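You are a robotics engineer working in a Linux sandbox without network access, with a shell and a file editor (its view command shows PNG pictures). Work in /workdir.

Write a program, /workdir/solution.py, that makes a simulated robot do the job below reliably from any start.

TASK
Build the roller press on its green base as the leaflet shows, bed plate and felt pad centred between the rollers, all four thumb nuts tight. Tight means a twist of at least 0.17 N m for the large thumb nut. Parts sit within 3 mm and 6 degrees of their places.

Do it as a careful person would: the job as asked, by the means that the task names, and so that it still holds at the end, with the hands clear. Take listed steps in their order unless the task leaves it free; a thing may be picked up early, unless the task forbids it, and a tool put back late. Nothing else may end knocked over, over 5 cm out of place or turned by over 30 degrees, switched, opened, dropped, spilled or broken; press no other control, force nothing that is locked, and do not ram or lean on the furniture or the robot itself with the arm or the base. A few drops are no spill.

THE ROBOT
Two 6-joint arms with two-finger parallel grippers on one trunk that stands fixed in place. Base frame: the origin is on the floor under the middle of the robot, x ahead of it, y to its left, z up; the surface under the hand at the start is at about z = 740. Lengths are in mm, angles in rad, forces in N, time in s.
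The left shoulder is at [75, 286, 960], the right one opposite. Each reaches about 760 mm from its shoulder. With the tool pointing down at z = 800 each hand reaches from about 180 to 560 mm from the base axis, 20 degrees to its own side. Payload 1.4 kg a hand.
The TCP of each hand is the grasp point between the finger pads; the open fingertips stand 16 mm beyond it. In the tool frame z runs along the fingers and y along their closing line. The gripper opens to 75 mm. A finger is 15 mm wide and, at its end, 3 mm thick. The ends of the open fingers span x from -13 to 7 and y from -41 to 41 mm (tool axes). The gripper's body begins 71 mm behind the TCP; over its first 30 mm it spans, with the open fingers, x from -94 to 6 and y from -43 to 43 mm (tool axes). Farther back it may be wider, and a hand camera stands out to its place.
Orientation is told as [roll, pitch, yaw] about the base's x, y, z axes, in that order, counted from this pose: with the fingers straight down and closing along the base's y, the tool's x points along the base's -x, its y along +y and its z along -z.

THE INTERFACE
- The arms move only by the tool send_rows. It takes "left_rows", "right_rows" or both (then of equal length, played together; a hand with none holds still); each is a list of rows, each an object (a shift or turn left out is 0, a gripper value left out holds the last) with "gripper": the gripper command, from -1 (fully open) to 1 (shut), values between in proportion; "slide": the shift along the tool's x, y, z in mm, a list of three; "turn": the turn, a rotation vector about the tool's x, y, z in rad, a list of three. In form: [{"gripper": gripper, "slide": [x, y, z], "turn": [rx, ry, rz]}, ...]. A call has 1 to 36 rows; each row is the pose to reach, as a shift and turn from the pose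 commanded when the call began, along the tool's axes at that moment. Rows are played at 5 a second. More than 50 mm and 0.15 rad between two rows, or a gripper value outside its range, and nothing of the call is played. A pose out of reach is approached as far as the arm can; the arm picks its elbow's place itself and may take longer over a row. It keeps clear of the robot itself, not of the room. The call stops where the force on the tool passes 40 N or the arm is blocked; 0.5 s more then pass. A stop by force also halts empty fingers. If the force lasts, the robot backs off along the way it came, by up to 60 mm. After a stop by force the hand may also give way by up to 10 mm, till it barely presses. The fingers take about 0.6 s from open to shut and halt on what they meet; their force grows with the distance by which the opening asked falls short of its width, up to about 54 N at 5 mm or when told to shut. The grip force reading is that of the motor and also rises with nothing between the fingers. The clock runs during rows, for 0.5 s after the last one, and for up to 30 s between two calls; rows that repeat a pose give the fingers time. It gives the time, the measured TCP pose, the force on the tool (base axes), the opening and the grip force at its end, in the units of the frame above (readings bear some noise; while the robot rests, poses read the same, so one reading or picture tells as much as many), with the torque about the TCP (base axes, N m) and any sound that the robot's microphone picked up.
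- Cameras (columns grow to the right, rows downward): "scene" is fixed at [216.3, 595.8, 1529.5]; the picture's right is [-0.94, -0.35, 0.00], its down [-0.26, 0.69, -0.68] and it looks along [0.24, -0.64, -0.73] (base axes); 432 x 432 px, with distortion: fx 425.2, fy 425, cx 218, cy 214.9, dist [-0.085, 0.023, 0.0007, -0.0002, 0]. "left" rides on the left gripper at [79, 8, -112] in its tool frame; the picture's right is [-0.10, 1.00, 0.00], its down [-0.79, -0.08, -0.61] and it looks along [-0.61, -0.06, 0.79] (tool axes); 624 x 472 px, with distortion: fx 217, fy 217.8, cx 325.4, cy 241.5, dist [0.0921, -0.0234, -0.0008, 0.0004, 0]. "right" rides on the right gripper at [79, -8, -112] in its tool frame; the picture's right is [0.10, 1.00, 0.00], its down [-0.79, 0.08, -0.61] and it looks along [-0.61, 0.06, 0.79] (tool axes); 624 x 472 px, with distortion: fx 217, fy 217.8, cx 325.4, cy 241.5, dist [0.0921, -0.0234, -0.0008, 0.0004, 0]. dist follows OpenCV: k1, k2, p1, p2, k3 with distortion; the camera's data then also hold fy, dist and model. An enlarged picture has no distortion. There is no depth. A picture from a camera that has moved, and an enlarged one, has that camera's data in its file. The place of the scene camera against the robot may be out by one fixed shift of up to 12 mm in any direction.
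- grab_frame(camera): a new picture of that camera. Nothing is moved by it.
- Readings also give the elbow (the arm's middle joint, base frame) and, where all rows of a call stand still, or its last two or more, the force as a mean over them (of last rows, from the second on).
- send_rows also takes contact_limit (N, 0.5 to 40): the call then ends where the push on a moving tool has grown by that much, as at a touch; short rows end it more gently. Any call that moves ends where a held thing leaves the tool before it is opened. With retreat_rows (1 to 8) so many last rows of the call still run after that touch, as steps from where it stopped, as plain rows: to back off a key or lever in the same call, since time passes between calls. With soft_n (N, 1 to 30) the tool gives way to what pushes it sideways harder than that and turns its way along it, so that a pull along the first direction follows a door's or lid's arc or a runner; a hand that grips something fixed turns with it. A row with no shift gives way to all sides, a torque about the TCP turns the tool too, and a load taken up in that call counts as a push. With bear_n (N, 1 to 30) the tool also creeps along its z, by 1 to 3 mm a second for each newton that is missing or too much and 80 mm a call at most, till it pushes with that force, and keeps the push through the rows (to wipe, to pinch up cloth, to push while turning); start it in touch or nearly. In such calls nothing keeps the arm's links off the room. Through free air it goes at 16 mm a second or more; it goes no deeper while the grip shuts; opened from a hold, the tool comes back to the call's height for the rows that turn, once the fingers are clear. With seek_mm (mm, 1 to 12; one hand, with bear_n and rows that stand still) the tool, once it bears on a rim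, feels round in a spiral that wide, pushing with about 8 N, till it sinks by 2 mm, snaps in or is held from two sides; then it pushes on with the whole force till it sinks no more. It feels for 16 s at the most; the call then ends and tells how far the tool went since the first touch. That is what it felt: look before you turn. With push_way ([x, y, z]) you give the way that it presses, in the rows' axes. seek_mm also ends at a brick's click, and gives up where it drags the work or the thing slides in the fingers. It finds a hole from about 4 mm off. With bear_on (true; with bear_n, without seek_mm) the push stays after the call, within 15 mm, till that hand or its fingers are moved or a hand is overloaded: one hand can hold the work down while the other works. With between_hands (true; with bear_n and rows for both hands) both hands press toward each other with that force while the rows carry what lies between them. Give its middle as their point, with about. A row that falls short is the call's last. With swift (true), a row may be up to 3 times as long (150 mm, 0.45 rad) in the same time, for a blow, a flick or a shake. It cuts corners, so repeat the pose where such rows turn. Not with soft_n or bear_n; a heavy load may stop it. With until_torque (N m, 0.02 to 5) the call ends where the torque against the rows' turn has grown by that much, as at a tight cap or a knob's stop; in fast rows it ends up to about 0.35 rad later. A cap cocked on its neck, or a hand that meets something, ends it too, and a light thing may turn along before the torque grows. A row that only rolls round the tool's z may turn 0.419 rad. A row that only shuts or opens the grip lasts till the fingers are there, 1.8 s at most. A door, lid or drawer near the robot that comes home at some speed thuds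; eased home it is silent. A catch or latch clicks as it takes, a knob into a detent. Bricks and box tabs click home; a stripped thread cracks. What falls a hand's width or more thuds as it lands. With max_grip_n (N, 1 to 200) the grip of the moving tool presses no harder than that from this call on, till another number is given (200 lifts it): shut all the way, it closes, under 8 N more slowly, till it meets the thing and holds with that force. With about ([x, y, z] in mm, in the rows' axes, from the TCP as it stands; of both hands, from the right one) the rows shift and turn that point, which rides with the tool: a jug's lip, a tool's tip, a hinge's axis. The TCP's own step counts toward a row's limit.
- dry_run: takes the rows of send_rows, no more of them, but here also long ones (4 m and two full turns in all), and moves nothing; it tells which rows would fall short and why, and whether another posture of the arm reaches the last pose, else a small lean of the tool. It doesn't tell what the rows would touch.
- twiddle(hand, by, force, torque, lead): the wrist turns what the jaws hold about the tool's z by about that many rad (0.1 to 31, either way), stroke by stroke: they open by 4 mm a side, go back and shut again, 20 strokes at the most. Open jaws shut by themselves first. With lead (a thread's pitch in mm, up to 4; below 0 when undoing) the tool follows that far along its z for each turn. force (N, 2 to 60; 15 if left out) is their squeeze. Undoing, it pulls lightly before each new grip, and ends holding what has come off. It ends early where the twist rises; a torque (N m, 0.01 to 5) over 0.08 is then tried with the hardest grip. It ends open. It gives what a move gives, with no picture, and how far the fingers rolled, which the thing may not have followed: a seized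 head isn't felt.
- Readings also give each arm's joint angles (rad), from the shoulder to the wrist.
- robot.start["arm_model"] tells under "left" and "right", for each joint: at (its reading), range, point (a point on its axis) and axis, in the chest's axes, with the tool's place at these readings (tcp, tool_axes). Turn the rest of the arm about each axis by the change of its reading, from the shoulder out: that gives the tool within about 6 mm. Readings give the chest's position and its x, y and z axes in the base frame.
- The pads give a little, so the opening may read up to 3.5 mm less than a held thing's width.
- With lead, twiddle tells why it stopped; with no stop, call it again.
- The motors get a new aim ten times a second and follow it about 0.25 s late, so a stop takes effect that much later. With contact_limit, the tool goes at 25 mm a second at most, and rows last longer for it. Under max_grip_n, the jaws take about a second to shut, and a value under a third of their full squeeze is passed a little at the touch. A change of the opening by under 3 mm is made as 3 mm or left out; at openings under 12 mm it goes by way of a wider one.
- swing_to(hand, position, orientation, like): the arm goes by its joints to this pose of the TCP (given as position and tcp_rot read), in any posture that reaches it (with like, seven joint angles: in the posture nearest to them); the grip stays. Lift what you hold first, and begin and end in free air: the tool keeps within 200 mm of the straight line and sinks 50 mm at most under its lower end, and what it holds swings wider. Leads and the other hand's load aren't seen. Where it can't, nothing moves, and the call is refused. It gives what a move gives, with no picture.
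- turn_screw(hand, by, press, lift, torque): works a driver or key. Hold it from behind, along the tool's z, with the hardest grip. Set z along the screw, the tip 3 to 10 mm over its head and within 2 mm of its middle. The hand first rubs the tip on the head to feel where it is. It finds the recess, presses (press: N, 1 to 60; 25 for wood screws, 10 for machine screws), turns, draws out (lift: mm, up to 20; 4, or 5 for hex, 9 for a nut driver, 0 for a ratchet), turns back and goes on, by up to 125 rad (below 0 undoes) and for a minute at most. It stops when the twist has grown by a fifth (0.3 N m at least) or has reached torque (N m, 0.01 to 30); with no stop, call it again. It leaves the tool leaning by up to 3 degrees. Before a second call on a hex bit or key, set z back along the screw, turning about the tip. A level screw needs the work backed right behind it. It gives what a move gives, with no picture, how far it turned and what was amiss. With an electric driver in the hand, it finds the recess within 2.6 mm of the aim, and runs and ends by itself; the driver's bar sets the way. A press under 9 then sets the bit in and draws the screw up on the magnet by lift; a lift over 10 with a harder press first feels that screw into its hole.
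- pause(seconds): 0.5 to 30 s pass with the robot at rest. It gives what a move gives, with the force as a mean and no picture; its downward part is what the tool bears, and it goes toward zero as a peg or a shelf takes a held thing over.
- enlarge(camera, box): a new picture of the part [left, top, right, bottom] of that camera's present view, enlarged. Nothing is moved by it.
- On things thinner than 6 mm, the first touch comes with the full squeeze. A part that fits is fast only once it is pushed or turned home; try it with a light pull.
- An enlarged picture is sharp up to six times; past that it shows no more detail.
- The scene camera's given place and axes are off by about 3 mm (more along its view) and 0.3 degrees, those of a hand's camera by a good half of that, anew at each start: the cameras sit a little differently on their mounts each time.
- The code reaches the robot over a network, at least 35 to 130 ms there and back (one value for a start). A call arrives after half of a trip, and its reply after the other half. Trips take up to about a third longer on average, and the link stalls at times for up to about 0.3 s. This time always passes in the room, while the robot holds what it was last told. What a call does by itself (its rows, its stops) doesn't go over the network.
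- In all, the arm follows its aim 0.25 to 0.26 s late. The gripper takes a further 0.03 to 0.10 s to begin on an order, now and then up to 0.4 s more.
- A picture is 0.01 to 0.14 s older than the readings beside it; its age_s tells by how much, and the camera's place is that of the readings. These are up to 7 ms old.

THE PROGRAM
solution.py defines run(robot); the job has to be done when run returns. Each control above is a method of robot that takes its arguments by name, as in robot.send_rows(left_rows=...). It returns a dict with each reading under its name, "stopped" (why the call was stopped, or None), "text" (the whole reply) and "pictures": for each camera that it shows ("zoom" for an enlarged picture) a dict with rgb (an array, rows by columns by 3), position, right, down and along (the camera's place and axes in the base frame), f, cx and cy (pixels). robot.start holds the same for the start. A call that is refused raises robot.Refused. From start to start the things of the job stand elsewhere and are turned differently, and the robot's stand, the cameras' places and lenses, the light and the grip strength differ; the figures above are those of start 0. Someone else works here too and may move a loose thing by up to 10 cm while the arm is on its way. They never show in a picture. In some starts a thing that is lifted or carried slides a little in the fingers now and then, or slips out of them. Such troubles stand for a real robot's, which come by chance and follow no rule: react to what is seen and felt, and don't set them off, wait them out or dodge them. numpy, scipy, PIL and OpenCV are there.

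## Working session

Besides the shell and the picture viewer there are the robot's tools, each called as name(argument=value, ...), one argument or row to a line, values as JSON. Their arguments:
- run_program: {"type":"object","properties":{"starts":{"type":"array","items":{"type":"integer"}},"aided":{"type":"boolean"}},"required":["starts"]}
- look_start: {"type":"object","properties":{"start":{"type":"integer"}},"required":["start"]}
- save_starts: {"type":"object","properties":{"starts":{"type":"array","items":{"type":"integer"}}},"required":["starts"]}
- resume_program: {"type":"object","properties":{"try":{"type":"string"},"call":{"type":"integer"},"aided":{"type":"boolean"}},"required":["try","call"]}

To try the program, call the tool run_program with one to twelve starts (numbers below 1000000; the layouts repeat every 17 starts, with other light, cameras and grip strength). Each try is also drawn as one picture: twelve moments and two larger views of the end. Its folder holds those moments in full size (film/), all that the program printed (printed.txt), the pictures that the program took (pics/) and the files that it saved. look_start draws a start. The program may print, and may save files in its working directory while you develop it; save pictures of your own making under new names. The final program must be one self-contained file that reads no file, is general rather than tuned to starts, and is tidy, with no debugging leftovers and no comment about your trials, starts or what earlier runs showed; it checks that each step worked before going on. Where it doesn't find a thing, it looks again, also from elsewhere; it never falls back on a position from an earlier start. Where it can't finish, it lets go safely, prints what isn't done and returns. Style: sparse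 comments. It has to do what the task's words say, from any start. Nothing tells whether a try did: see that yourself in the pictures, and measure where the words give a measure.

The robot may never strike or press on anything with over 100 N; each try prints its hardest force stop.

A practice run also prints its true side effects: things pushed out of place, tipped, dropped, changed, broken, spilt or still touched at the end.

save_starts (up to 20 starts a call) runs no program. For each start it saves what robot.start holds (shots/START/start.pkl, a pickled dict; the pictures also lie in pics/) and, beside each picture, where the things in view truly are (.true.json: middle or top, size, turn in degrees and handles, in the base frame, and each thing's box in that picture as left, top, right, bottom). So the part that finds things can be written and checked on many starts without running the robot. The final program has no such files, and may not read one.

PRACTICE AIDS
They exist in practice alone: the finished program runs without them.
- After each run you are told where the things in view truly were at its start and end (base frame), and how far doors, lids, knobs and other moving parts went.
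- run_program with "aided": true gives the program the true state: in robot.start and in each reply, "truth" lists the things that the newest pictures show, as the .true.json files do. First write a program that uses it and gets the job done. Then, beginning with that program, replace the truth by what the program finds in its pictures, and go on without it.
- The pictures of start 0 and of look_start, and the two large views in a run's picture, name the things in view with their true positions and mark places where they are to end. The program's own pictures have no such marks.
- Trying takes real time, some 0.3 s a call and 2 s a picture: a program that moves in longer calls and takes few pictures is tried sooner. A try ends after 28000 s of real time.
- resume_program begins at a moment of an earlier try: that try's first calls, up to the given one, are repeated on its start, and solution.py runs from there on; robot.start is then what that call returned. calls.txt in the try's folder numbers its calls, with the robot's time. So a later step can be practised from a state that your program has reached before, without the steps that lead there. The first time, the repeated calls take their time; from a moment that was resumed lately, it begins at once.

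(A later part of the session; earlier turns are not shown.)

```bash
cd /workdir; cat src/a_geometry.py src/b_kinematics.py src/c_vision.py
```

```text
"""Builds the roller press. Lengths are in mm, angles in rad, poses are 4 x 4 matrices."""
import itertools

import cv2
import numpy as np
from scipy.spatial import ConvexHull
from scipy.spatial.transform import Rotation

inv, norm, PI = np.linalg.inv, np.linalg.norm, np.pi
X, Y, Z = 0, 1, 2
AXES = np.eye(3)


def show(*a): pass


def check(*a): pass


def note(*words):
    with open('log.txt', 'a') as f:
        print(*words, file=f)


class Trouble(Exception):
    """A step did not come off."""


# ---------------------------------------------------------------- geometry

def turn(axis, angle):
    angle = np.asarray(angle, float)
    T = np.zeros(angle.shape + (4, 4))
    i, j = (axis + 1) % 3, (axis + 2) % 3
    T[..., axis, axis] = T[..., 3, 3] = 1
    T[..., i, i] = T[..., j, j] = np.cos(angle)
    T[..., j, i] = np.sin(angle)
    T[..., i, j] = -T[..., j, i]
    return T


def shift(x=0., y=0., z=0.):
    p = np.stack(np.broadcast_arrays(x, y, z), -1)
    T = np.zeros(p.shape[:-1] + (4, 4)) + np.eye(4)
    T[..., :3, 3] = p
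    return T


def frame(R, p=(0, 0, 0)):
    T = shift(*p)
    T[:3, :3] = R
    return T


def to_pose(v):
    """Pose from a shift and a rotation vector."""
    v = np.asarray(v, float)
    T = shift(v[..., 0], v[..., 1], v[..., 2])
    T[..., :3, :3] = Rotation.from_rotvec(v[..., 3:].reshape(-1, 3).copy()).as_matrix().reshape(v.shape[:-1] + (3, 3))
    return T


def to_vector(T):
    w = Rotation.from_matrix(T[..., :3, :3].reshape(-1, 3, 3)).as_rotvec()
    return np.concatenate([T[..., :3, 3], w.reshape(T.shape[:-2] + (3,))], -1)


def carry(T, P):
    P = np.asarray(P, float)
    return P @ np.swapaxes(T[..., :3, :3], -1, -2) + (T[..., None, :3, 3] if P.ndim > 1 else T[..., :3, 3])


def unit(v):
    return v / np.maximum(norm(v, axis=-1, keepdims=True), 1e-9)


def heading(T, axis=X):
    return np.arctan2(T[..., 1, axis], T[..., 0, axis])


def between(A, B, t):
    return A @ to_pose(np.multiply.outer(t, to_vector(inv(A) @ B)))


class Shape:
    """A union of boxes, rods and convex hulls, with the edges that a camera may see."""

    def __init__(self):
        self.boxes, self.rods, self.hulls = [], [], []
        self.lines, self.rings, self.flanks = [], [], []

    def box(self, lo, hi):
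        lo, hi = np.array(lo, float), np.array(hi, float)
        self.boxes.append((lo, hi))
        for k in range(3):
            i, j = (k + 1) % 3, (k + 2) % 3
            for a, b in itertools.product((lo[i], hi[i]), (lo[j], hi[j])):
                p, q = lo.copy(), hi.copy()
                p[i] = q[i] = a
                p[j] = q[j] = b
                self.lines.append((p, q))
        return self

    def slab(self, lo, hi, r):
        """A box whose upper and upright edges are rounded."""
        lo, hi = np.array(lo, float), np.array(hi, float)
        for k in range(3):
            inset = r * (1 - AXES[k])
            self.boxes.append((lo + inset, hi - inset))
            i, j = (k + 1) % 3, (k + 2) % 3
            for a, b in itertools.product((lo[i] + r, hi[i] - r), (lo[j] + r, hi[j] - r)):
                c = a * AXES[i] + b * AXES[j]
                if k == Z or c[Z] > lo[Z] + 1.01 * r:
                    self.flanks.append((k, c + (lo[k] + r) * AXES[k], c + (hi[k] - r) * AXES[k], r))
        return self

    def ring(self, axis, centre, r):
        self.rings.append((axis, np.array(centre, float), r))
        return self

    def rod(self, axis, centre, a, b, r, ends=(True, True)):
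        p, q = np.array(centre, float), np.array(centre, float)
        p[axis], q[axis] = a, b
        self.rods.append((axis, p, q, r))
        self.flanks.append((axis, p, q, r))
        for seen, c in zip(ends, (p, q)):
            if seen:
                self.ring(axis, c, r)
        return self

    def hull(self, points):
        self.hulls.append(np.unique(ConvexHull(points).equations.round(5), axis=0))
        return self

    def outline(self, eye, step):
        """Points on the edges and on the flanks' outlines, and the edges' directions there."""
        segments, P, D = list(self.lines), [], []
        for k, p, q, r in self.flanks:
            e = (eye - p) * (1 - AXES[k])
            c = r / max(norm(e), 1e-6)
            if c < 0.95:
                e = unit(e)
                w = np.sqrt(1 - c * c) * np.array([-e[(k + 2) % 3], e[(k + 1) % 3]]) @ AXES[[(k + 1) % 3, (k + 2) % 3]]
                segments += [(p + r * (c * e + s * w), q + r * (c * e + s * w)) for s in (1, -1)]
        for p, q in segments:
            n = max(1, round(norm(q - p) / step))
            P.append(p + np.outer((np.arange(n) + .5) / n, q - p))
            D.append(np.tile(unit(q - p), (n, 1)))
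        for k, c, r in self.rings:
            t = np.linspace(0, 2 * PI, max(10, int(2 * PI * r / step)), endpoint=False)
            plane = AXES[[(k + 1) % 3, (k + 2) % 3]]
            P.append(c + r * np.c_[np.cos(t), np.sin(t)] @ plane)
            D.append(np.c_[-np.sin(t), np.cos(t)] @ plane)
        return np.concatenate(P), np.concatenate(D)

    def hides(self, eye, P, grow=-0.25):
        d = P - eye
        d = np.where(np.abs(d) < 1e-9, 1e-9, d)
        spans = []
        for lo, hi in self.boxes:
            a, b = (lo - grow - eye) / d, (hi + grow - eye) / d
            spans.append((np.minimum(a, b).max(1), np.maximum(a, b).min(1)))
        for k, p, q, r in self.rods:
            e, f = (eye - p) * (1 - AXES[k]), d * (1 - AXES[k])
            A, B = (f * f).sum(1), f @ e
            root = np.sqrt(np.maximum(B * B - A * (e @ e - (r + grow) ** 2), 0))
            a, b = (p[k] - grow - eye[k]) / d[:, k], (q[k] + grow - eye[k]) / d[:, k]
            spans.append((np.maximum((-B - root) / A, np.minimum(a, b)), np.minimum((root - B) / A, np.maximum(a, b))))
        for planes in self.hulls:
            slope = d @ planes[:, :3].T + 1e-12
            t = (grow - planes[:, :3] @ eye - planes[:, 3]) / slope
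            spans.append((np.where(slope < 0, t, -9).max(1), np.where(slope > 0, t, 9).min(1)))
        return np.any([(a < b) & (a < 1) & (b > 0) for a, b in spans], 0)

    def cloud(self, step=3.5):
        """Balls (x, y, z, radius) that stand for the shape in a test for collisions."""
        runs = [(p, q, 0) for p, q in self.lines] + [(p + r * AXES[k], q - r * AXES[k], r) for k, p, q, r in self.flanks
                                                     if q[k] - p[k] > 2 * r]
        balls = [np.linspace(np.r_[p, r], np.r_[q, r], int(norm(q - p) / step) + 2) for p, q, r in runs]
        for k, c, r in self.rings:
            t = np.linspace(0, 2 * PI, int(2 * PI * r / step) + 1, endpoint=False)
            balls.append(np.c_[c + r * np.c_[np.cos(t), np.sin(t)] @ AXES[[(k + 1) % 3, (k + 2) % 3]], 0 * t])
        return np.concatenate(balls)

    def distance(self, P):
        gaps = [np.abs(P - (lo + hi) / 2) - (hi - lo) / 2 for lo, hi in self.boxes]
        for k, p, q, r in self.rods:
            e = P - (p + q) / 2
            gaps.append(np.stack([np.hypot(e[..., (k + 1) % 3], e[..., (k + 2) % 3]) - r,
                                  np.abs(e[..., k]) - (q[k] - p[k]) / 2], -1))
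        return np.min([norm(np.maximum(g, 0), axis=-1) + np.minimum(g.max(-1), 0) for g in gaps], 0)


# ---------------------------------------------------------------- kinematics
# Joints: azimuth, shoulder, elbow, wrist pitch, wrist yaw, roll. Both arms are alike in these terms.

JOINT_AXES = (Z, Y, Y, Y, X, Z)
LINKS = shift(*np.array([[20, 0, 0], [0, 0, 264], [-60, 0, 245], [0, 0, 74], [0, 0, 0], [44, 0, 166.35]]).T)
LOW = np.array([-2.3, -1.53, 0.36, -1.53, -1.53, -2.05])
HIGH = np.array([2.3, 2.05, 3.05, 1.53, 1.53, 2.05])
DOWN = np.diag([-1., 1, -1, 1])


def chain(q):
    """The frames of the six joints and of the tool, from the foot of the arm."""
    T, frames = np.eye(4), []
    for i, axis in enumerate(JOINT_AXES):
        T = T @ turn(axis, q[..., i])
        frames.append(T)
        T = T @ LINKS[i]
    return frames + [T]


def joints(T):
    """The joint angles for a tool pose; a pose out of reach gives an elbow below its range."""
    wrist = T[..., :3, 3] - T[..., :3, :3] @ LINKS[5, :3, 3]
    azimuth = np.arctan2(wrist[..., Y], wrist[..., X])
    M = turn(Z, -azimuth) @ T
    pitch = np.arctan2(M[..., 0, 2], M[..., 2, 2]) % (2 * PI)
    r = np.hypot(wrist[..., X], wrist[..., Y]) - LINKS[0, X, 3] - LINKS[3, Z, 3] * np.sin(pitch)
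    z = wrist[..., Z] - LINKS[3, Z, 3] * np.cos(pitch)
    upper, fore, bend = LINKS[1, Z, 3], norm(LINKS[2, :3, 3]), np.arctan2(-LINKS[2, X, 3], LINKS[2, Z, 3])
    e = np.arccos(np.clip((r * r + z * z - upper ** 2 - fore ** 2) / (2 * upper * fore), -1, 1))
    shoulder = np.arctan2(r, z) - np.arctan2(fore * np.sin(e), upper + fore * np.cos(e))
    return np.stack([azimuth, shoulder, e + bend, pitch - shoulder - e - bend,
                     -np.arcsin(np.clip(M[..., 1, 2], -1, 1)), np.arctan2(M[..., 1, 0], M[..., 1, 1])], -1)


def jacobian(frames, point=None):
    """Motion of a point of the tool and turn of the tool (rows) for each joint (columns)."""
    point = frames[6][..., :3, 3] if point is None else point
    axes = [F[..., :3, k] for F, k in zip(frames, JOINT_AXES)]
    return np.stack([np.concatenate([np.cross(a, point - F[..., :3, 3]), a], -1) for a, F in zip(axes, frames)], -1)


def own_weight(q):
    """The torques (N m) that the arm's weight puts on its joints."""
    F = chain(q)
    at = [f[..., :3, 3] for f in F]
    masses = ((2, (at[1] + at[2]) / 2, 1.2), (3, (at[2] + at[3]) / 2, 1.0), (4, at[4], 0.45), (5, at[5], 0.4),
              (6, carry(F[6], [-35, 0, -90]), 0.7))
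    return sum(-9.81e-3 * kg * jacobian(F, c)[..., Z, :] * (np.arange(6) < n) for n, c, kg in masses)


def slack(q):
    return np.minimum(q - LOW, HIGH - q).min(-1)


# ---------------------------------------------------------------- pictures

class View:
    """An undistorted picture with the place of its camera and the things that block its sight."""

    def __init__(self, picture, pose, blockers=()):
        self.rgb, self.pose, self.blockers = picture['rgb'], pose, list(blockers)
        self.f, self.centre = picture['f'], np.array([picture['cx'], picture['cy']])
        self.size = np.array(self.rgb.shape[1::-1])
        self.tone = np.sqrt(self.rgb.astype(np.float32) + 4)
        smooth = cv2.GaussianBlur(self.tone, (0, 0), 0.9)
        self.gx, self.gy = cv2.Scharr(smooth, -1, 1, 0) / 32, cv2.Scharr(smooth, -1, 0, 1) / 32
        self.noise = float(np.median(norm(self.gx[::3, ::3], axis=2))) + 0.01
        self.maps = {}

    @property
    def eye(self):
        return self.pose[:3, 3]

    def pixels(self, P):
        return self.centre + self.f * P[..., :2] / np.maximum(P[..., 2:], 1)

    def project(self, P):
        return self.pixels(carry(inv(self.pose), P))

    def inside(self, uv, margin=3):
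        return ((uv > margin) & (uv < self.size - 1 - margin)).all(-1)

    def free(self, P, others=()):
        seen = np.ones(len(P), bool)
        for shape, T, grow in self.blockers + list(others):
            back = inv(T)
            seen &= ~shape.hides(carry(back, self.eye), carry(back, P), grow)
        return seen

    def edges(self, shape, T, others=(), spacing=5):
        """The visible edge points of a shape: own coordinates, pixels, normals in the picture, weights."""
        eye = carry(inv(T), self.eye)
        P, D = shape.outline(eye, max(1., spacing * norm(eye) / self.f))
        M = inv(self.pose) @ T
        C, D = carry(M, P), D @ M[:3, :3].T
        uv = self.pixels(C)
        t = D[:, :2] - (uv - self.centre) / self.f * D[:, 2:]
        weight = norm(t, axis=1)
        keep = np.flatnonzero((C[:, 2] > 15) & (weight > 0.15) & self.inside(uv))
        keep = keep[~shape.hides(eye, P[keep]) & self.free(carry(T, P[keep]), others)]
        t = unit(t[keep])
        return P[keep], uv[keep], np.c_[-t[:, 1], t[:, 0]], np.minimum(1, weight[keep])

    def match(self, uv, normal, spread):
        """How far along each normal the likeliest edge lies, and how clear it is."""
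        reach = int(2 * spread + 1.5)
        steps = np.arange(-reach - 1, reach + 2)
        along = np.c_[normal[:, 1], -normal[:, 0]]
        gx = gy = 0
        for side in (-1.5, 0, 1.5):
            at = ((uv + side * along)[:, None] + steps[:, None] * normal[:, None]).astype(np.float32)
            gx = gx + cv2.remap(self.gx, at, None, cv2.INTER_LINEAR) / 3
            gy = gy + cv2.remap(self.gy, at, None, cv2.INTER_LINEAR) / 3
        across, askew = (norm(gx * n[:, 0, None, None] + gy * n[:, 1, None, None], axis=2) for n in (normal, along))
        a, b, c = across[:, :-2], across[:, 1:-1], across[:, 2:]
        clear = np.maximum(b - 1.5 * askew[:, 1:-1] - self.noise, 0) * ((b >= a) & (b > c))
        clear /= clear + 4 * self.noise
        offset = steps[1:-1] + np.clip(0.5 * (a - c) / np.minimum(a - 2 * b + c, -1e-9), -1, 1)
        best = np.arange(len(uv)), (clear * np.sqrt(b) * np.exp(-0.5 * (steps[1:-1] / spread) ** 2)).argmax(1)
        return offset[best], clear[best]

    def edge_maps(self, blur):
        """Edge strength for twelve directions."""
        if blur not in self.maps:
            smooth = cv2.GaussianBlur(self.tone, (0, 0), max(0.9, 0.4 * blur))
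            gx, gy = cv2.Scharr(smooth, -1, 1, 0) / 32, cv2.Scharr(smooth, -1, 0, 1) / 32
            xx, yy, xy = (cv2.transform(a * b, np.ones((1, 3))) for a, b in ((gx, gx), (gy, gy), (gx, gy)))
            floor, maps = float(np.median(np.sqrt(xx + yy)[::3, ::3])) + 0.01, []
            for k in range(12):
                c, s = float(np.cos(k * PI / 12)), float(np.sin(k * PI / 12))
                across = np.maximum(xx * (c * c) + yy * (s * s) + xy * (2 * c * s), 0)
                e = np.maximum(np.sqrt(across) - 2 * np.sqrt(np.maximum(xx + yy - across, 0)) - floor, 0)
                maps.append(cv2.GaussianBlur(e / (e + 4 * floor), (0, 0), blur / 2))
            self.maps[blur] = np.array(maps)
        return self.maps[blur]

    def slide(self, uv, normal, reach, blur):
        """The shift in the picture that lays these edge points best on edges, and its score."""
        way = np.round(np.arctan2(normal[:, 1], normal[:, 0]) * 12 / PI).astype(int) % 12
        steps = np.arange(-(reach // blur), reach // blur + 1) * blur
        u, v = (np.clip(np.round(uv[:, k, None] + steps).astype(int), 0, self.size[k] - 1) for k in (0, 1))
        score = self.edge_maps(blur)[way[:, None, None], v[:, :, None], u[:, None, :]].mean(0)
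        i, j = np.unravel_index(score.argmax(), score.shape)
        return score[i, j], steps[[j, i]]


class Fit:
    """The pose of a shape, fitted to the edges in some views. doubt: how far it may stray, in its own axes."""

    def __init__(self, views, shape, T, doubt=None, others=(), spreads=(8, 5, 3, 2, 1.5, 1.2), guess=None):
        first, self.score, self.count, self.info = T if guess is None else guess, 0., 0, np.eye(6) * 1e-4
        hold = np.diag(np.full(6, 1e-4) if doubt is None else 1 / np.square(doubt))
        for spread in spreads:
            seen = []
            for view in views:
                P, uv, n, w = view.edges(shape, T, others)
                if len(P) > 3:
                    offset, clear = view.match(uv, n, spread)
                    seen.append((view, P, n, (n * uv).sum(1) + offset, clear, w))
            for k in range(3 if seen else 0):
                self.info, pull, hits, total = np.zeros((6, 6)), np.zeros(6), 0, 0
                for view, P, n, goal, clear, w in seen:
                    M = inv(view.pose) @ T
                    C = carry(M, P)
                    miss = goal - (n * view.pixels(C)).sum(1)
                    a = np.c_[n, -(n * C[:, :2]).sum(1) / C[:, 2]] * view.f / C[:, 2:] @ M[:3, :3]
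                    J = np.c_[a, np.cross(P, a)]
                    trust = w * clear / (1 + (miss / (0.6 * spread * 0.8 ** k)) ** 2) ** 2
                    self.info += J.T @ (J * trust[:, None])
                    pull += J.T @ (trust * miss)
                    hits, total = hits + w @ (np.minimum(1, 2 * clear) * (np.abs(miss) < 1.2)), total + w.sum()
                self.score, self.count = hits / total, total
                T = T @ to_pose(np.linalg.solve(self.info + hold, pull + hold @ to_vector(inv(T) @ first)))
        self.pose = T


def sweep(view, shape, T, reach, roll, others=(), keep=3):
    """Poses that fit best when the camera's aim is off by up to reach (px) and roll."""
    P, uv, n, _ = view.edges(shape, T, others, 9)
    if len(P) < 12:
        return []
    middle, found = carry(T, P.mean(0)), []
    sight, distance = unit(middle - view.eye), norm(middle - view.eye)
    span = norm(uv - uv.mean(0), axis=1).max()
    blur = int(np.clip(reach / 14, 2, 7))
    step = 1.5 * blur / span
    for angle in np.arange(-int(roll / step), int(roll / step) + 1) * step:
        for scale in (1 - step, 1, 1 + step) if roll > 0.05 else (1,):
            about = shift(*(view.eye + sight * distance * scale)) @ to_pose(np.r_[0, 0, 0, angle * sight])
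            U = about @ shift(*-middle) @ T
            moved = view.project(carry(U, P))
            score, d = view.slide(moved, n, int(reach), blur)
            a, b = (unit(view.pose[:3, :3] @ np.r_[moved.mean(0) + e - view.centre, view.f]) for e in (0, d))
            found.append((score, shift(*view.eye) @ to_pose(np.r_[0, 0, 0, np.cross(a, b)]) @ shift(*-view.eye) @ U))
    return [U for _, U in sorted(found, key=lambda f: -f[0])[:keep]]


def search(view, shape, poses, reach, others=(), keep=3):
    """The best of these poses, each shifted level by up to reach (mm) to where it fits the picture."""
    found = []
    for T in poses:
        P, uv, n, _ = view.edges(shape, T, others, 7)
        if len(P) >= 8:
            middle = carry(T, P.mean(0))
            pixels = reach * view.f / norm(middle - view.eye)
            score, d = view.slide(uv, n, int(pixels), int(np.clip(pixels / 12, 2, 5)))
            ray = view.pose[:3, :3] @ np.r_[view.project(middle) + d - view.centre, view.f]
            found.append((score, shift(*(view.eye + ray * (middle - view.eye)[Z] / ray[Z] - middle)) @ T))
    return [U for _, U in sorted(found, key=lambda f: -f[0])[:keep]]
```

```bash
cd /workdir; cat src/d_models.py
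```

```text
# ---------------------------------------------------------------- the press and the hand

TABLE, BOARD = 740., 749.
PLATE_TOP, STUD_TOP = 14., 118.4
STUDS = [(x, y) for y in (42, -42) for x in (26, -26)]


def base_shape():
    shape = Shape().slab([-105, -58, 0], [105, 58, PLATE_TOP], 2.8)
    for x in (72, -72):
        shape.box([x - 4.8, -34.6, PLATE_TOP], [x + 4.8, 34.6, 54.25])
        for y in (29.3, -34.6):
            shape.box([x - 4.8, y, 54.25], [x + 4.8, y + 5.3, 60.15])
    for x, y in STUDS:
        shape.rod(Z, [x, y, 0], PLATE_TOP, STUD_TOP - 1, 3.85, (True, False)).ring(Z, [x, y, STUD_TOP], 2.9)
    return shape


def block(length, width, height):
    half = np.array([length, width, height]) / 2
    return Shape().box(-half, half)


def bar_shape(height, notch, hole):
    top, floor = height / 2, height / 2 - notch
    half = [(36, -top), (36, top)] + [(7, top), (5.5, top - 1.5), (5.5, floor + 2.5), (3, floor)] * (notch > 0)
    side, shape = half + [(-x, z) for x, z in half[::-1]], Shape()
    for (x, z), (u, w) in zip(side, side[1:] + side[:1]):
        shape.lines += [(np.array(p, float), np.array(q, float)) for p, q in
                        (((x, 7, z), (u, 7, w)), ((x, -7, z), (u, -7, w)), ((x, -7, z), (x, 7, z)))]
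    shape.boxes = [(np.array([a, -7., -top]), np.array([b, 7., c])) for a, b, c in
                   ((-36, 36, floor), (-36, -7, top), (7, 36, top), (-36, -5.5, top - 1.5), (5.5, 36, top - 1.5))
                   [:5 if notch else 1]]
    for x, z in itertools.product((26, -26), (top, -top)):
        shape.ring(Z, [x, 0, z], hole)
    return shape


def sleeve_shape(radius, height, hole):
    top = height / 2
    return Shape().rod(Z, [0, 0, 0], -top, top, radius).ring(Z, [0, 0, top], hole).ring(Z, [0, 0, -top], hole)


def roller_shape(*steps):
    shape = Shape().rod(X, [0, 0, 0], -32.8, 32.8, 15)
    for a, b, r in steps:
        shape.rod(X, [0, 0, 0], a, b, r).rod(X, [0, 0, 0], -b, -a, r)
    return shape


# Cuts through a finger: z, x from and to, inner and outer face beyond half the opening.
FINGER = np.array([(15.5, -7, 6.3, 0, 2.8), (-12, -31, 6.6, 1.8, 7.5), (-38, -55, 7, 3.4, 18), (-55, -94, 7, 4.5, 24.5),
                   (-66, -94, 7, 4.5, 24.5)])
BODY = (Shape().box([-94, -43, -92], [7, 43, -65]).rod(Z, [-44, 0, 0], -275, -92, 34)
        .box([-20, -15, -130], [80, 15, -118]).box([70, -22, -138], [101, 22, -105]))
BODY_CORNERS = np.array([c for lo, hi in BODY.boxes for c in itertools.product(*zip(lo, hi))])


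def hand_shape(width):
    shape = Shape().box([-94, -43, -92], [6, 43, -65]).rod(Z, [-44, 0, 0], -170, -92, 29)
    for side in (1, -1):
        for pair in zip(FINGER, FINGER[1:]):
            shape.hull([(x, side * (width / 2 + y), z) for z, a, b, c, d in pair for x in (a, b) for y in (c, d)])
    return shape


FINGER_POINTS = np.array([(x, side * y, z) for z, a, b, c, d in np.vstack([np.linspace(*FINGER[:2], 3), FINGER[2:4]])
                          for x in (a, b) for y in (c + 1e-3, d) for side in (1, -1)])


def hand_points(width):
    return np.vstack([FINGER_POINTS + np.sign(FINGER_POINTS) * [0, width / 2, 0], BODY_CORNERS])


def hand_gap(P, width):
    """The distance from points in the tool's frame to the hand."""
    x, y, z = P[..., X], np.abs(P[..., Y]) - width / 2, P[..., Z]
    back, front, inner, outer = (np.interp(-z, -FINGER[:, 0], c) for c in FINGER[:, 1:].T)
    g = np.stack([np.maximum(0.74 * (back - x), x - front), np.maximum(inner - y, 0.95 * (y - outer)),
                  np.maximum(z - FINGER[0, 0], FINGER[-1, 0] - z)], -1)
    return np.minimum(norm(np.maximum(g, 0), axis=-1) + np.minimum(g.max(-1), 0), BODY.distance(P))


HAND_CORNERS = np.array([(x, y, z) for y in (-45, 45) for x, z in ((0, 16), (-94, -60), (100, -100), (-80, -170))])


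class Kind:
    """A sort of part. rests: how it may lie; faces: where the fingers may take it."""

    def __init__(self, name, shape, mass=0., twins=(np.eye(4),), rests=(np.eye(4),), faces=(), squeeze=200):
        self.name, self.shape, self.cloud, self.mass, self.squeeze = name, shape, shape.cloud(), mass, squeeze
        self.radius = (norm(self.cloud[:, :3], axis=1) + self.cloud[:, 3]).max()
        lo, hi = (self.cloud[:, :3] - self.cloud[:, 3:]).min(0), (self.cloud[:, :3] + self.cloud[:, 3:]).max(0)
        self.corners, self.half = np.array(list(itertools.product(*zip(lo, hi)))), (hi - lo) / 2
        self.twins = np.array(twins)
        self.rests = [shift(0, 0, np.abs(R[Z, :3]) @ self.half) @ R for R in rests]
        if faces:
            self.grasps, self.widths, self.risks = (np.concatenate(c) for c in zip(*(self.pinches(*f) for f in faces)))

    def pinches(self, closing, half, spots, depths, risk):
        """Tool poses round a face. closing turns the tool's y onto the face's normal."""
        half, found = np.array(half, float), []
        pad = np.array([(x, 0, z) for z in range(14, -2, -2) for x in np.arange(5, 0.87 * z - 20, -2)])
        for angle, spot, depth in itertools.product(np.radians(np.arange(0, 360, 10)), spots, depths):
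            R = closing @ turn(Y, angle)
            way = np.where(np.abs(R[:3, Z]) < 1e-6, 1e-9, R[:3, Z])
            entry = ((half + np.sign(way) * spot) / np.abs(way)).min()
            G = shift(*(spot + way * (depth - entry - FINGER[0, 0]))) @ R
            P = carry(G, pad)
            P = P[(np.abs(P) <= half).all(1)]
            width = 2 * np.abs(closing[:3, Y]) @ half
            if len(P) >= 10:
                C = carry(inv(G), self.cloud[:, :3])
                if BODY.distance(C).min() > 8 and (hand_gap(C, width + 2) - self.cloud[:, 3]).min() > 0:
                    spread = norm(P - P.mean(0), axis=1).mean()
                    found.append((G, width, risk + 12 / len(P) + (0.1 + 0.5 * self.mass) * norm(P.mean(0)) / spread))
        return [np.array(c) for c in zip(*found)]


def along(axis, *places):
    return np.outer(places, AXES[axis])


def bar(name, height, notch, hole, mass):
    half = (36, 7, height / 2)
    twins = [R @ S for R in HALF_TURN for S in (np.eye(4), turn(X, PI))[:1 if notch else 2]]
    faces = [(np.eye(4), half, along(X, -28, -18, -9, 0, 9, 18, 28), (7, 10, 14), 0),
             (turn(Z, PI / 2), half, along(Z, 0), (7, 10, 14), 3)]
    faces += [(turn(X, s * PI / 2), half, along(X, -22, 22), (8, 12), 0) for s in (1, -1)[:2 if notch else 1]]
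    rests = [np.eye(4), turn(X, PI / 2), turn(Y, PI / 2)] + [turn(X, PI)] * (notch > 0)
    return Kind(name, bar_shape(height, notch, hole), mass, twins, rests, faces)


def round_twins(axis, count):
    return [R @ S for R in turn(axis, np.arange(count) * 2 * PI / count) for S in (np.eye(4), turn(Y, PI))]


def sleeve(name, radius, height, hole, mass):
    faces = [(np.eye(4), (3, radius, height / 2), along(Z, 0, height / 2 - 6), (8, 12), 0)]
    return Kind(name, sleeve_shape(radius, height, hole), mass, round_twins(Z, 24), [np.eye(4), turn(Y, PI / 2)], faces)


def roller(name, mass, *steps):
    faces = [(np.eye(4), (33, 15, 2.5), along(X, *range(-28, 29, 7)), (8, 11), 0)]
    return Kind(name, roller_shape(*steps), mass, round_twins(X, 36), faces=faces)


def sheet(name, size, mass, squeeze):
    spots = along(X, *np.arange(-56, 57, 7))
    return Kind(name, block(*size), mass, HALF_TURN, squeeze=squeeze,
                faces=[(np.eye(4), np.array(size) / 2, spots, (size[Z], size[Z] + 4), 0)])


HALF_TURN = [np.eye(4), turn(Z, PI)]
BASE = Kind('green press base', base_shape(), 2.3, HALF_TURN)
BLACK = bar('black saddle', 32, 11, 4.35, 0.06)
BRASS = bar('brass saddle', 20, 12.5, 4.35, 0.1)
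RED = bar('red bar', 10, 0, 4.6, 0.03)
SPACER = sleeve('white spacer', 7.5, 24, 4.5, 0.01)
NUT = sleeve('large thumb nut', 11.7, 14, 4.25, 0.04)
DRIVE = roller('drive roller', 0.4, (33, 52, 5), (52, 64, 21.6))
PLAIN = roller('plain steel roller', 0.35, (33, 49, 5))
PLATE = sheet('press bed plate', (190, 56, 8), 0.3, 200)
FELT = sheet('hard felt pad', (120, 54, 4), 0.01, 8)
KINDS = [BASE, BLACK, BRASS, RED, SPACER, NUT, DRIVE, PLAIN, PLATE, FELT]

# The leaflet's steps: each part and its place on the base.
STEPS = ([(BLACK, shift(0, y, 30)) for y in (42, -42)] + [(DRIVE, shift(0, 0, 40) @ turn(Z, PI / 2))]
         + [(PLATE, shift(0, 0, 59)), (FELT, shift(0, 0, 65))] + [(SPACER, shift(x, y, 58)) for x, y in STUDS]
         + [(BRASS, shift(0, y, 80)) for y in (42, -42)] + [(PLAIN, shift(0, 0, 82.5) @ turn(Z, PI / 2))]
         + [(RED, shift(0, y, 95)) for y in (42, -42)] + [(NUT, shift(x, y, 107)) for x, y in STUDS])


class Thing:
    def __init__(self, kind, pose):
        self.kind, self.pose = kind, pose


class Bench:
    """What stands on the table. board: its outline as middle, heading and half sizes."""

    def __init__(self, things, board, half):
        self.things, self.board, self.half = things, board, half

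    def inward(self, P):
        return (self.half - np.abs(carry(inv(self.board), P)[..., :2])).min(-1)

    def ground(self, P):
        return np.where(self.inward(P) > -2, BOARD, TABLE)

    def headroom(self, T, width):
        """How far the hand stays above the ground; the fingertips may come nearer than the rest."""
        points = hand_points(width)
        H = carry(T, points)
        return (H[..., Z] - self.ground(H) + np.clip(0.2 * points[:, Z] + 3, 0, 6)).min(-1)

    def clearance(self, T, width, skip=()):
        return np.minimum(self.headroom(T, width), clearance(T, width, [t for t in self.things if t not in skip]))


def clearance(T, width, things, enough=30.):
    """How far the hand stays from the things, for a row of tool poses."""
    H, back, gap = carry(T, hand_points(width)), inv(T), np.full(len(T), float(enough))
    if things:
        apart = hand_gap(carry(back, [t.pose[:3, 3] for t in things]), width) - [t.kind.radius for t in things]
    for k, thing in enumerate(things):
        near, cloud = np.flatnonzero(apart[:, k] < gap), thing.kind.cloud
        if len(near):
            P = carry(back[near] @ thing.pose, cloud[:, :3])
            i, j = np.nonzero(np.maximum(P[..., Z] - 16, np.abs(P[..., Y]) - 62) - cloud[:, 3] < enough)
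            np.minimum.at(gap, near[i], hand_gap(P[i, j], width) - cloud[j, 3])
            P = carry(inv(thing.pose), H[near])
            i, j = np.nonzero(((P > thing.kind.corners[0] - enough) & (P < thing.kind.corners[-1] + enough)).all(-1))
            np.minimum.at(gap, near[i], thing.kind.shape.distance(P[i, j]))
    return gap
```

```bash
cd /workdir; cat src/e_arm.py
```

```text
# ---------------------------------------------------------------- the arms

# Faults of an arm: joint offsets, sag, play, the camera's seat and the foot's seat.
FAULTS = np.array([[0] * 6, [0, .6e-3, .8e-3, 5e-3, 11e-3, 0], [-3e-3, -1.2e-3, -.5e-3, -.5e-3, -1.5e-3, -1.1e-3],
                   [0] * 6, [0, 0, 0, 0, -.013, 0]])
FAULT_DOUBT = np.array([[.06] * 6, [1e-5, 1e-3, 1e-3, 3e-3, 5e-3, 1e-5], [1e-3] * 6,
                        [2, 2, 2, .005, .005, .005], [1, 1, 10, .008, .008, .002]])


LAG, BIAS = np.array([5, 20, 15, 12, 13.5, 10]) / 1000, np.array([0, 0, -2, -2, 0, 0]) / 1000
STICKING = np.array([3, 3, 3, 2, 2, 2]) / 1000
STIFFNESS = np.array([80, 80, 80, 11, 11, 10.])
SHELF = Shape().box([-200, -435, 765], [168, 435, 868])
OWN_POINTS = np.vstack([np.linspace(a, b, 4) for y in (62, -62) for a, b in (
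    ((0, 0.65 * y, 15), (-94, y, -60)), ((0, 0.65 * y, 15), (7, y, -60)), ((7, 0.7 * y, -92), (-94, 0.7 * y, -92)),
    ((20, 0, -124), (98, 0.2 * y, -108)), ((20, 0, -124), (98, 0.2 * y, -134)))])


def picture_pose(picture):
    u, _, v = np.linalg.svd(np.array([picture[k] for k in ('right', 'down', 'along')]).T)
    return frame(u @ v, picture['position'])


class Arm:
    def __init__(self, robot, name):
        self.robot, self.name, self.side = robot, name, 1 if name == 'left' else -1
        points = np.array(robot.start['arm_model'][name]['point']) + robot.start['chest position']
        self.foot = shift(points[0, X], points[0, Y], points[1, Z])
        self.faults, self.way, self.aim, self.log = FAULTS.copy(), np.zeros(6), None, []
        self.load, self.unsure, self.held = 0., True, None
        self.note(robot.start)
        self.lens = robot.start['pictures'][name]
        self.mount = inv(self.read_pose()) @ picture_pose(self.lens)
        self.aim = self.q

    def get(self, key):
        return self.reply[f'{self.name}_{key}']

    def read_pose(self):
        return frame(Rotation.from_euler('xyz', self.get('tcp_rot')).as_matrix(), self.get('position')) @ DOWN

    def note(self, reply):
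        self.reply = reply
        self.q, self.width = joints(inv(self.foot) @ self.read_pose()), self.get('gripper_width')
        if self.aim is not None:
            self.way = np.tanh((self.aim - self.q) / 0.003)
            self.log.append(dict(q=self.q, aim=self.aim, f=reply.get(self.name + '_mean force', self.get('wrist_force')), t=self.get('torque'), clock=reply['clock'], j=self.get('joint angles'), chest=reply.get('chest position'), el=self.get('elbow'), w=self.width, g=self.get('gripper_force')))

    def tool(self, q=None, way=None, faults=None):
        """Where the tool truly is at these readings."""
        q, way = (self.q, self.way) if q is None else (q, 0 if way is None else way)
        f = self.faults if faults is None else faults
        true = q + f[..., 0, :] + f[..., 1, :] * own_weight(q) + f[..., 2, :] * way
        return self.foot @ to_pose(f[..., 4, :]) @ chain(true)[6]

    def camera(self, q=None, way=None, faults=None):
        f = self.faults if faults is None else faults
        return self.tool(q, way, f) @ to_pose(f[..., 3, :]) @ self.mount

    def solve(self, T, sag=True):
        """The readings at which the tool truly has this pose."""
        q = joints(inv(self.foot @ to_pose(self.faults[4])) @ T)
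        stretched = q[..., 2] < 0.26
        q = q - self.faults[0] - (self.faults[1] * own_weight(q) if sag else 0)
        q[..., 2] = np.where(stretched, 0, q[..., 2])
        return q

    def room(self, q):
        """How far these postures stay from the robot's own shelf and upper arm."""
        F = chain(q)
        P = carry(F[6], OWN_POINTS)
        upper = carry(inv(F[1]), P)
        upper[..., Z] -= np.clip(upper[..., Z], -70, 264)
        return np.minimum(SHELF.distance(P + self.foot[:3, 3]), norm(upper, axis=-1) - 45).min(-1)

    def allows(self, q, margin=0.05):
        ok = slack(q) > margin
        ok[ok] = self.room(q[ok]) > 100 * margin
        return ok

    def play(self, aims, grip=None, **options):
        return perform({self: aims}, grip, **options)

    def swing(self, q):
        T = self.foot @ chain(q)[6]
        reply = self.robot.swing_to(hand=self.name, position=T[:3, 3].tolist(),
                                    orientation=Rotation.from_matrix((T @ DOWN)[:3, :3]).as_euler('xyz').tolist())
        self.aim, self.unsure = q, False
        self.note(reply)

    def droop(self, q):
        """What the aims must have beyond the readings to carry the load."""
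        F, at = chain(q), self.held.pose[:3, 3] if self.held else np.zeros(3)
        return BIAS + 9.81e-3 * self.load * jacobian(F, carry(F[6], at))[..., Z, :] / STIFFNESS

    def glide(self, path, step=38, hold=2, lead=True, **options):
        """Follows a path of readings, starting and ending gently; the aims lead by the joints' friction."""
        path = np.vstack([self.q, path])
        fine = np.vstack([np.linspace(a, b, 9)[:-1] for a, b in zip(path, path[1:])] + [path[-1]])
        T = chain(fine)[6]
        d = to_vector(inv(T[:-1]) @ T[1:])
        run = np.r_[0, np.cumsum(np.maximum(norm(d[:, :3], axis=1), norm(d[:, 3:], axis=1) * 290) / step + 1e-9)]
        n = int(np.ceil(run[-1] + 1.2))
        pace = np.minimum(1, np.minimum(0.5 + 0.5 * np.arange(n), 0.3 + 0.4 * np.arange(n)[::-1]))
        while pace.sum() < run[-1]:
            pace = np.insert(pace, n // 2, 1)
        at = np.cumsum(pace) / pace.sum() * run[-1]
        aims, last, way = [], self.q, np.zeros(6)
        for q in np.array([np.interp(at, run, c) for c in fine.T]).T:
            moves = np.abs(q - last) > 0.0015
            way, last = np.where(moves, np.sign(q - last), way), np.where(moves, q, last)
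            aims.append(q + lead * LAG * way + self.droop(q))
        return self.play(aims + [aims[-1]] * hold, **options)

    def line(self, T, start=None, **options):
        start = self.tool() if start is None else start
        return self.glide(self.solve(between(start, T, np.linspace(0, 1, 5)[1:])), **options)

    def ease(self):
        """Aims at which no joint is about to move."""
        return self.q + self.droop(self.q)

    def nudge(self, change):
        """Moves some joints by small angles and leaves the others at ease."""
        way, strain = np.sign(change), self.aim - self.ease()
        lag = np.where(way * strain > 0.5 * LAG, np.abs(strain), LAG)
        return self.play([self.ease() + change + way * lag] * 2)

    def align(self, goal, point, slop, tries=6):
        """Brings the tool to a pose in small steps. slop: what may remain, at a point of the tool, in the room's axes."""
        subsets = np.array(list(itertools.product((0, 1), repeat=6)))
        for k in range(tries + 1):
            T = self.tool()
            miss = np.r_[carry(goal, point) - carry(T, point), to_vector(goal @ inv(T))[3:]] / slop
            note('  align', (miss * slop * [1, 1, 1, 1000, 1000, 1000]).round(1), '%.1f' % norm(miss), ((self.aim - self.ease()) * 1000).round())
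            if norm(miss) < 1.4 or k == tries:
                return norm(miss)
            J = jacobian(chain(self.q + self.faults[0]), carry(inv(self.foot) @ T, point)) / np.array(slop)[:, None]
            A = J * subsets[:, None]
            steps = (np.linalg.pinv(A, 1e-6) @ miss) * subsets
            steps = np.where(np.abs(steps) < 0.0015, 0, steps)
            left = ((miss - steps @ J.T) ** 2).sum(1) + (steps != 0) @ ((J * STICKING) ** 2).sum(0)
            left[~steps.any(1)] = NEVER
            note('     step', (steps[left.argmin()] * 1000).round(1))
            self.nudge(steps[left.argmin()])

    def route(self, goal, bench, width=None):
        """A path of readings to the goal that keeps the hand and what it holds well clear."""
        rng = np.random.default_rng(0)
        ends, width = np.array([self.q, goal]), max(self.width, width or 0)

        def gaps(T):
            gap = bench.clearance(T, width)
            if self.held:
                P = carry(T @ self.held.pose, self.held.kind.cloud[::4, :3])
                gap = np.min([gap, (P[..., Z] - bench.ground(P)).min(1)]
                             + [t.kind.shape.distance(carry(inv(t.pose), P)).min(1) for t in bench.things
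                                if norm(P[:, 0] - t.pose[:3, 3], axis=1).min() < t.kind.radius + 2 * self.held.kind.radius + 30], 0)
            return gap

        least = gaps(self.tool(ends)) - 2
        for k in range(120):
            lift = rng.uniform(0, min(0.7, 0.06 * k), (2, 1))
            vias = ends + lift * ([0, -0.8, -0.2, 0.5, 0, 0] + rng.normal(0, 0.35, (2, 6)))
            vias = np.clip(vias + rng.uniform(0, 0.4, (2, 1)) * (ends[::-1] - ends), LOW + 0.06, HIGH - 0.06)
            path = np.vstack([ends[0], vias, ends[1]])
            q = np.vstack([np.linspace(a, b, int(np.abs(b - a).max() / 0.05) + 2) for a, b in zip(path, path[1:])])
            T = self.tool(q)
            away = norm(T[:, None, :3, 3] - T[[0, -1], :3, 3], axis=2)
            if self.allows(q[1:], 0.01).all() and (gaps(T) >= np.minimum(26, (least + 0.25 * away).min(1))).all():
                return path[1:]
        raise Trouble(f'no free way for the {self.name} arm')

    def look(self, points=None, margin=8, most=6):
        """A picture that holds these points."""
        size = np.array(self.lens['rgb'].shape[1::-1])
        middle, half = size / 2, size / 2
        if points is not None:
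            C = carry(inv(self.camera()), points)
            xy = C[:, :2] / np.maximum(C[:, 2:], 10)
            r2 = np.minimum((xy * xy).sum(1, keepdims=True), 3)
            bent = xy * (1 + self.lens['dist'][0] * r2 + self.lens['dist'][1] * r2 * r2)
            uv = np.clip(bent * self.lens['f'] + [self.lens['cx'], self.lens['cy']], 0, size)
            half = size / 2 * np.clip(((np.ptp(uv, axis=0) + 2 * margin) / size).max(), 1 / most, 1)
            middle = np.clip((uv.min(0) + uv.max(0)) / 2, half, size - half)
        box = np.r_[middle - half, middle + half].round().astype(int).tolist()
        picture = self.robot.enlarge(camera=self.name, box=box)['pictures']['zoom']
        self.q = joints(inv(self.foot) @ picture_pose(picture) @ inv(self.mount))
        return View(picture, self.camera(), [(hand_shape(self.width), self.tool(), 1.5)])


def perform(aims, grip=None, **options):
    """Sends the arms' joint aims as rows. Tells whether they were all played."""
    path = np.array([np.vstack([arm.aim, q]) for arm, q in aims.items()])
    T = chain(path)[6]
    d = to_vector(inv(T[:, :-1]) @ T[:, 1:])
    parts = (np.maximum(norm(d[..., :3], axis=2) / 47, norm(d[..., 3:], axis=2) / 0.142).max(0) + 1).astype(int)
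    aims = {arm: np.vstack([np.linspace(a, b, n + 1)[1:] for a, b, n in zip(q, q[1:], parts)])
            for arm, q in zip(aims, path)}
    for i in range(0, parts.sum(), 36):
        for arm, q in aims.items():
            rows = [{'slide': v[:3].tolist(), 'turn': v[3:].tolist()}
                    for v in to_vector(inv(chain(arm.aim)[6]) @ chain(q[i:i + 36])[6])]
            if grip is not None:
                rows[0]['gripper'] = float(np.clip(1 - grip / 37.5, -1, 1))
            options[arm.name + '_rows'] = rows
        reply = arm.robot.send_rows(**options)
        short = any('out of reach' in key for key in reply)
        for arm, q in aims.items():
            arm.aim = q[i + len(rows) - 1]
            arm.note(reply)
            if reply['stopped'] or short:
                arm.aim, arm.unsure = arm.q, arm.unsure or short
        if reply['stopped'] or short:
            print('STOPPED', reply['stopped'], short and reply['text'])
            return False
    return True


def calibrate(arms, base, sights):
    """Fits the arms' faults and the base's place to the sights of the base. Gives the base's pose."""
    def misses(z):
        place = base @ shift(10 * z[:, 0], 10 * z[:, 1], 0) @ turn(Z, 0.05 * z[:, 2])
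        out = [z]
        for k, arm in enumerate(arms):
            mine = [s[1:] for s in sights if s[0] is arm]
            if mine:
                q, way, seen, weight = (np.array(c) for c in zip(*mine))
                faults = FAULTS + FAULT_DOUBT * z[:, None, 3 + 30 * k:33 + 30 * k].reshape(-1, 1, 5, 6)
                e = to_vector(inv(arm.camera(q, way, faults) @ seen) @ place[:, None])
                out.append((weight @ e[..., None]).reshape(len(z), -1))
        return np.hstack(out), place[0]

    z = np.concatenate([np.zeros(3)] + [((arm.faults - FAULTS) / FAULT_DOUBT).ravel() for arm in arms])
    for k in range(7):
        r, place = misses(np.vstack([z, z + 1e-4 * np.eye(len(z))]))
        J, trust = (r[1:] - r[0]).T / 1e-4, np.ones(r.shape[1])
        if k > 2:
            trust[len(z):] = np.repeat(1 / (1 + (r[0, len(z):].reshape(-1, 6) ** 2).sum(1) / 40), 6)
        z = z - np.linalg.solve(J.T @ (J * trust[:, None]), J.T @ (trust * r[0]))
    for k, arm in enumerate(arms):
        arm.faults = FAULTS + FAULT_DOUBT * z[3 + 30 * k:33 + 30 * k].reshape(5, 6)
    return place, norm(r[0, len(z):].reshape(-1, 6), axis=1)


def sight(arm, view, fit):
    spread = inv(fit.info + 1e-4 * np.eye(6)) + np.diag(np.square([.25, .25, .25, .0012, .0012, .0012]))
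    return arm, arm.q, arm.way, inv(view.pose) @ fit.pose, np.linalg.cholesky(inv(spread)).T


def calibration_poses(arm, base, count):
    """Postures that show the base and tell most about the arm's faults, in the order of a short tour."""
    rng, n = np.random.default_rng(0), 12000
    spot = turn(Y, rng.uniform(-.35, .35, n)) @ turn(X, rng.uniform(.5, .62, n))
    eye = (turn(Z, rng.uniform(-PI, PI, n)) @ turn(Y, rng.uniform(.15, .95, n)) @ shift(0, 0, rng.uniform(230, 340, n))
           @ turn(X, PI) @ turn(Z, rng.uniform(-PI, PI, n)))
    T = shift(*carry(base, [0, 0, 50])) @ eye @ inv(spot) @ inv(arm.mount)
    q, corners = arm.solve(T), carry(T, HAND_CORNERS)
    q = q[arm.allows(q, 0.15) & (corners[..., Z].min(1) > BOARD + 170) & (corners[..., X].min(1) > 170)
          & (arm.side * corners[..., Y].min(1) > -130) & (T[:, 2, 2] < -0.5) & (q[:, 2] > 1.15)][:300]
    nudged = FAULTS + FAULT_DOUBT * np.vstack([np.zeros(30), 1e-3 * np.eye(30)]).reshape(-1, 1, 5, 6)
    C = arm.camera(q, 0, nudged)
    J = np.moveaxis(to_vector(inv(base) @ C[1:] @ inv(C[0]) @ base) / 1e-3 / [.4, .4, .4, .002, .002, .002], 0, -1)
    info, tour = np.eye(30), [arm.q]
    for _ in range(count):
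        gain = np.linalg.slogdet(np.eye(6) + J @ inv(info) @ np.swapaxes(J, 1, 2))[1]
        best = (gain - 0.6 * np.abs(q - tour[-1]).max(1)).argmax()
        info = info + J[best].T @ J[best]
        tour.append(q[best])
        q, J = np.delete(q, best, 0), np.delete(J, best, 0)
    return tour[1:]


BASE_CORNERS = np.array([(x, y, 0) for x in (-105, 105) for y in (-58, 58)] + [(x, y, STUD_TOP) for x, y in STUDS])
```

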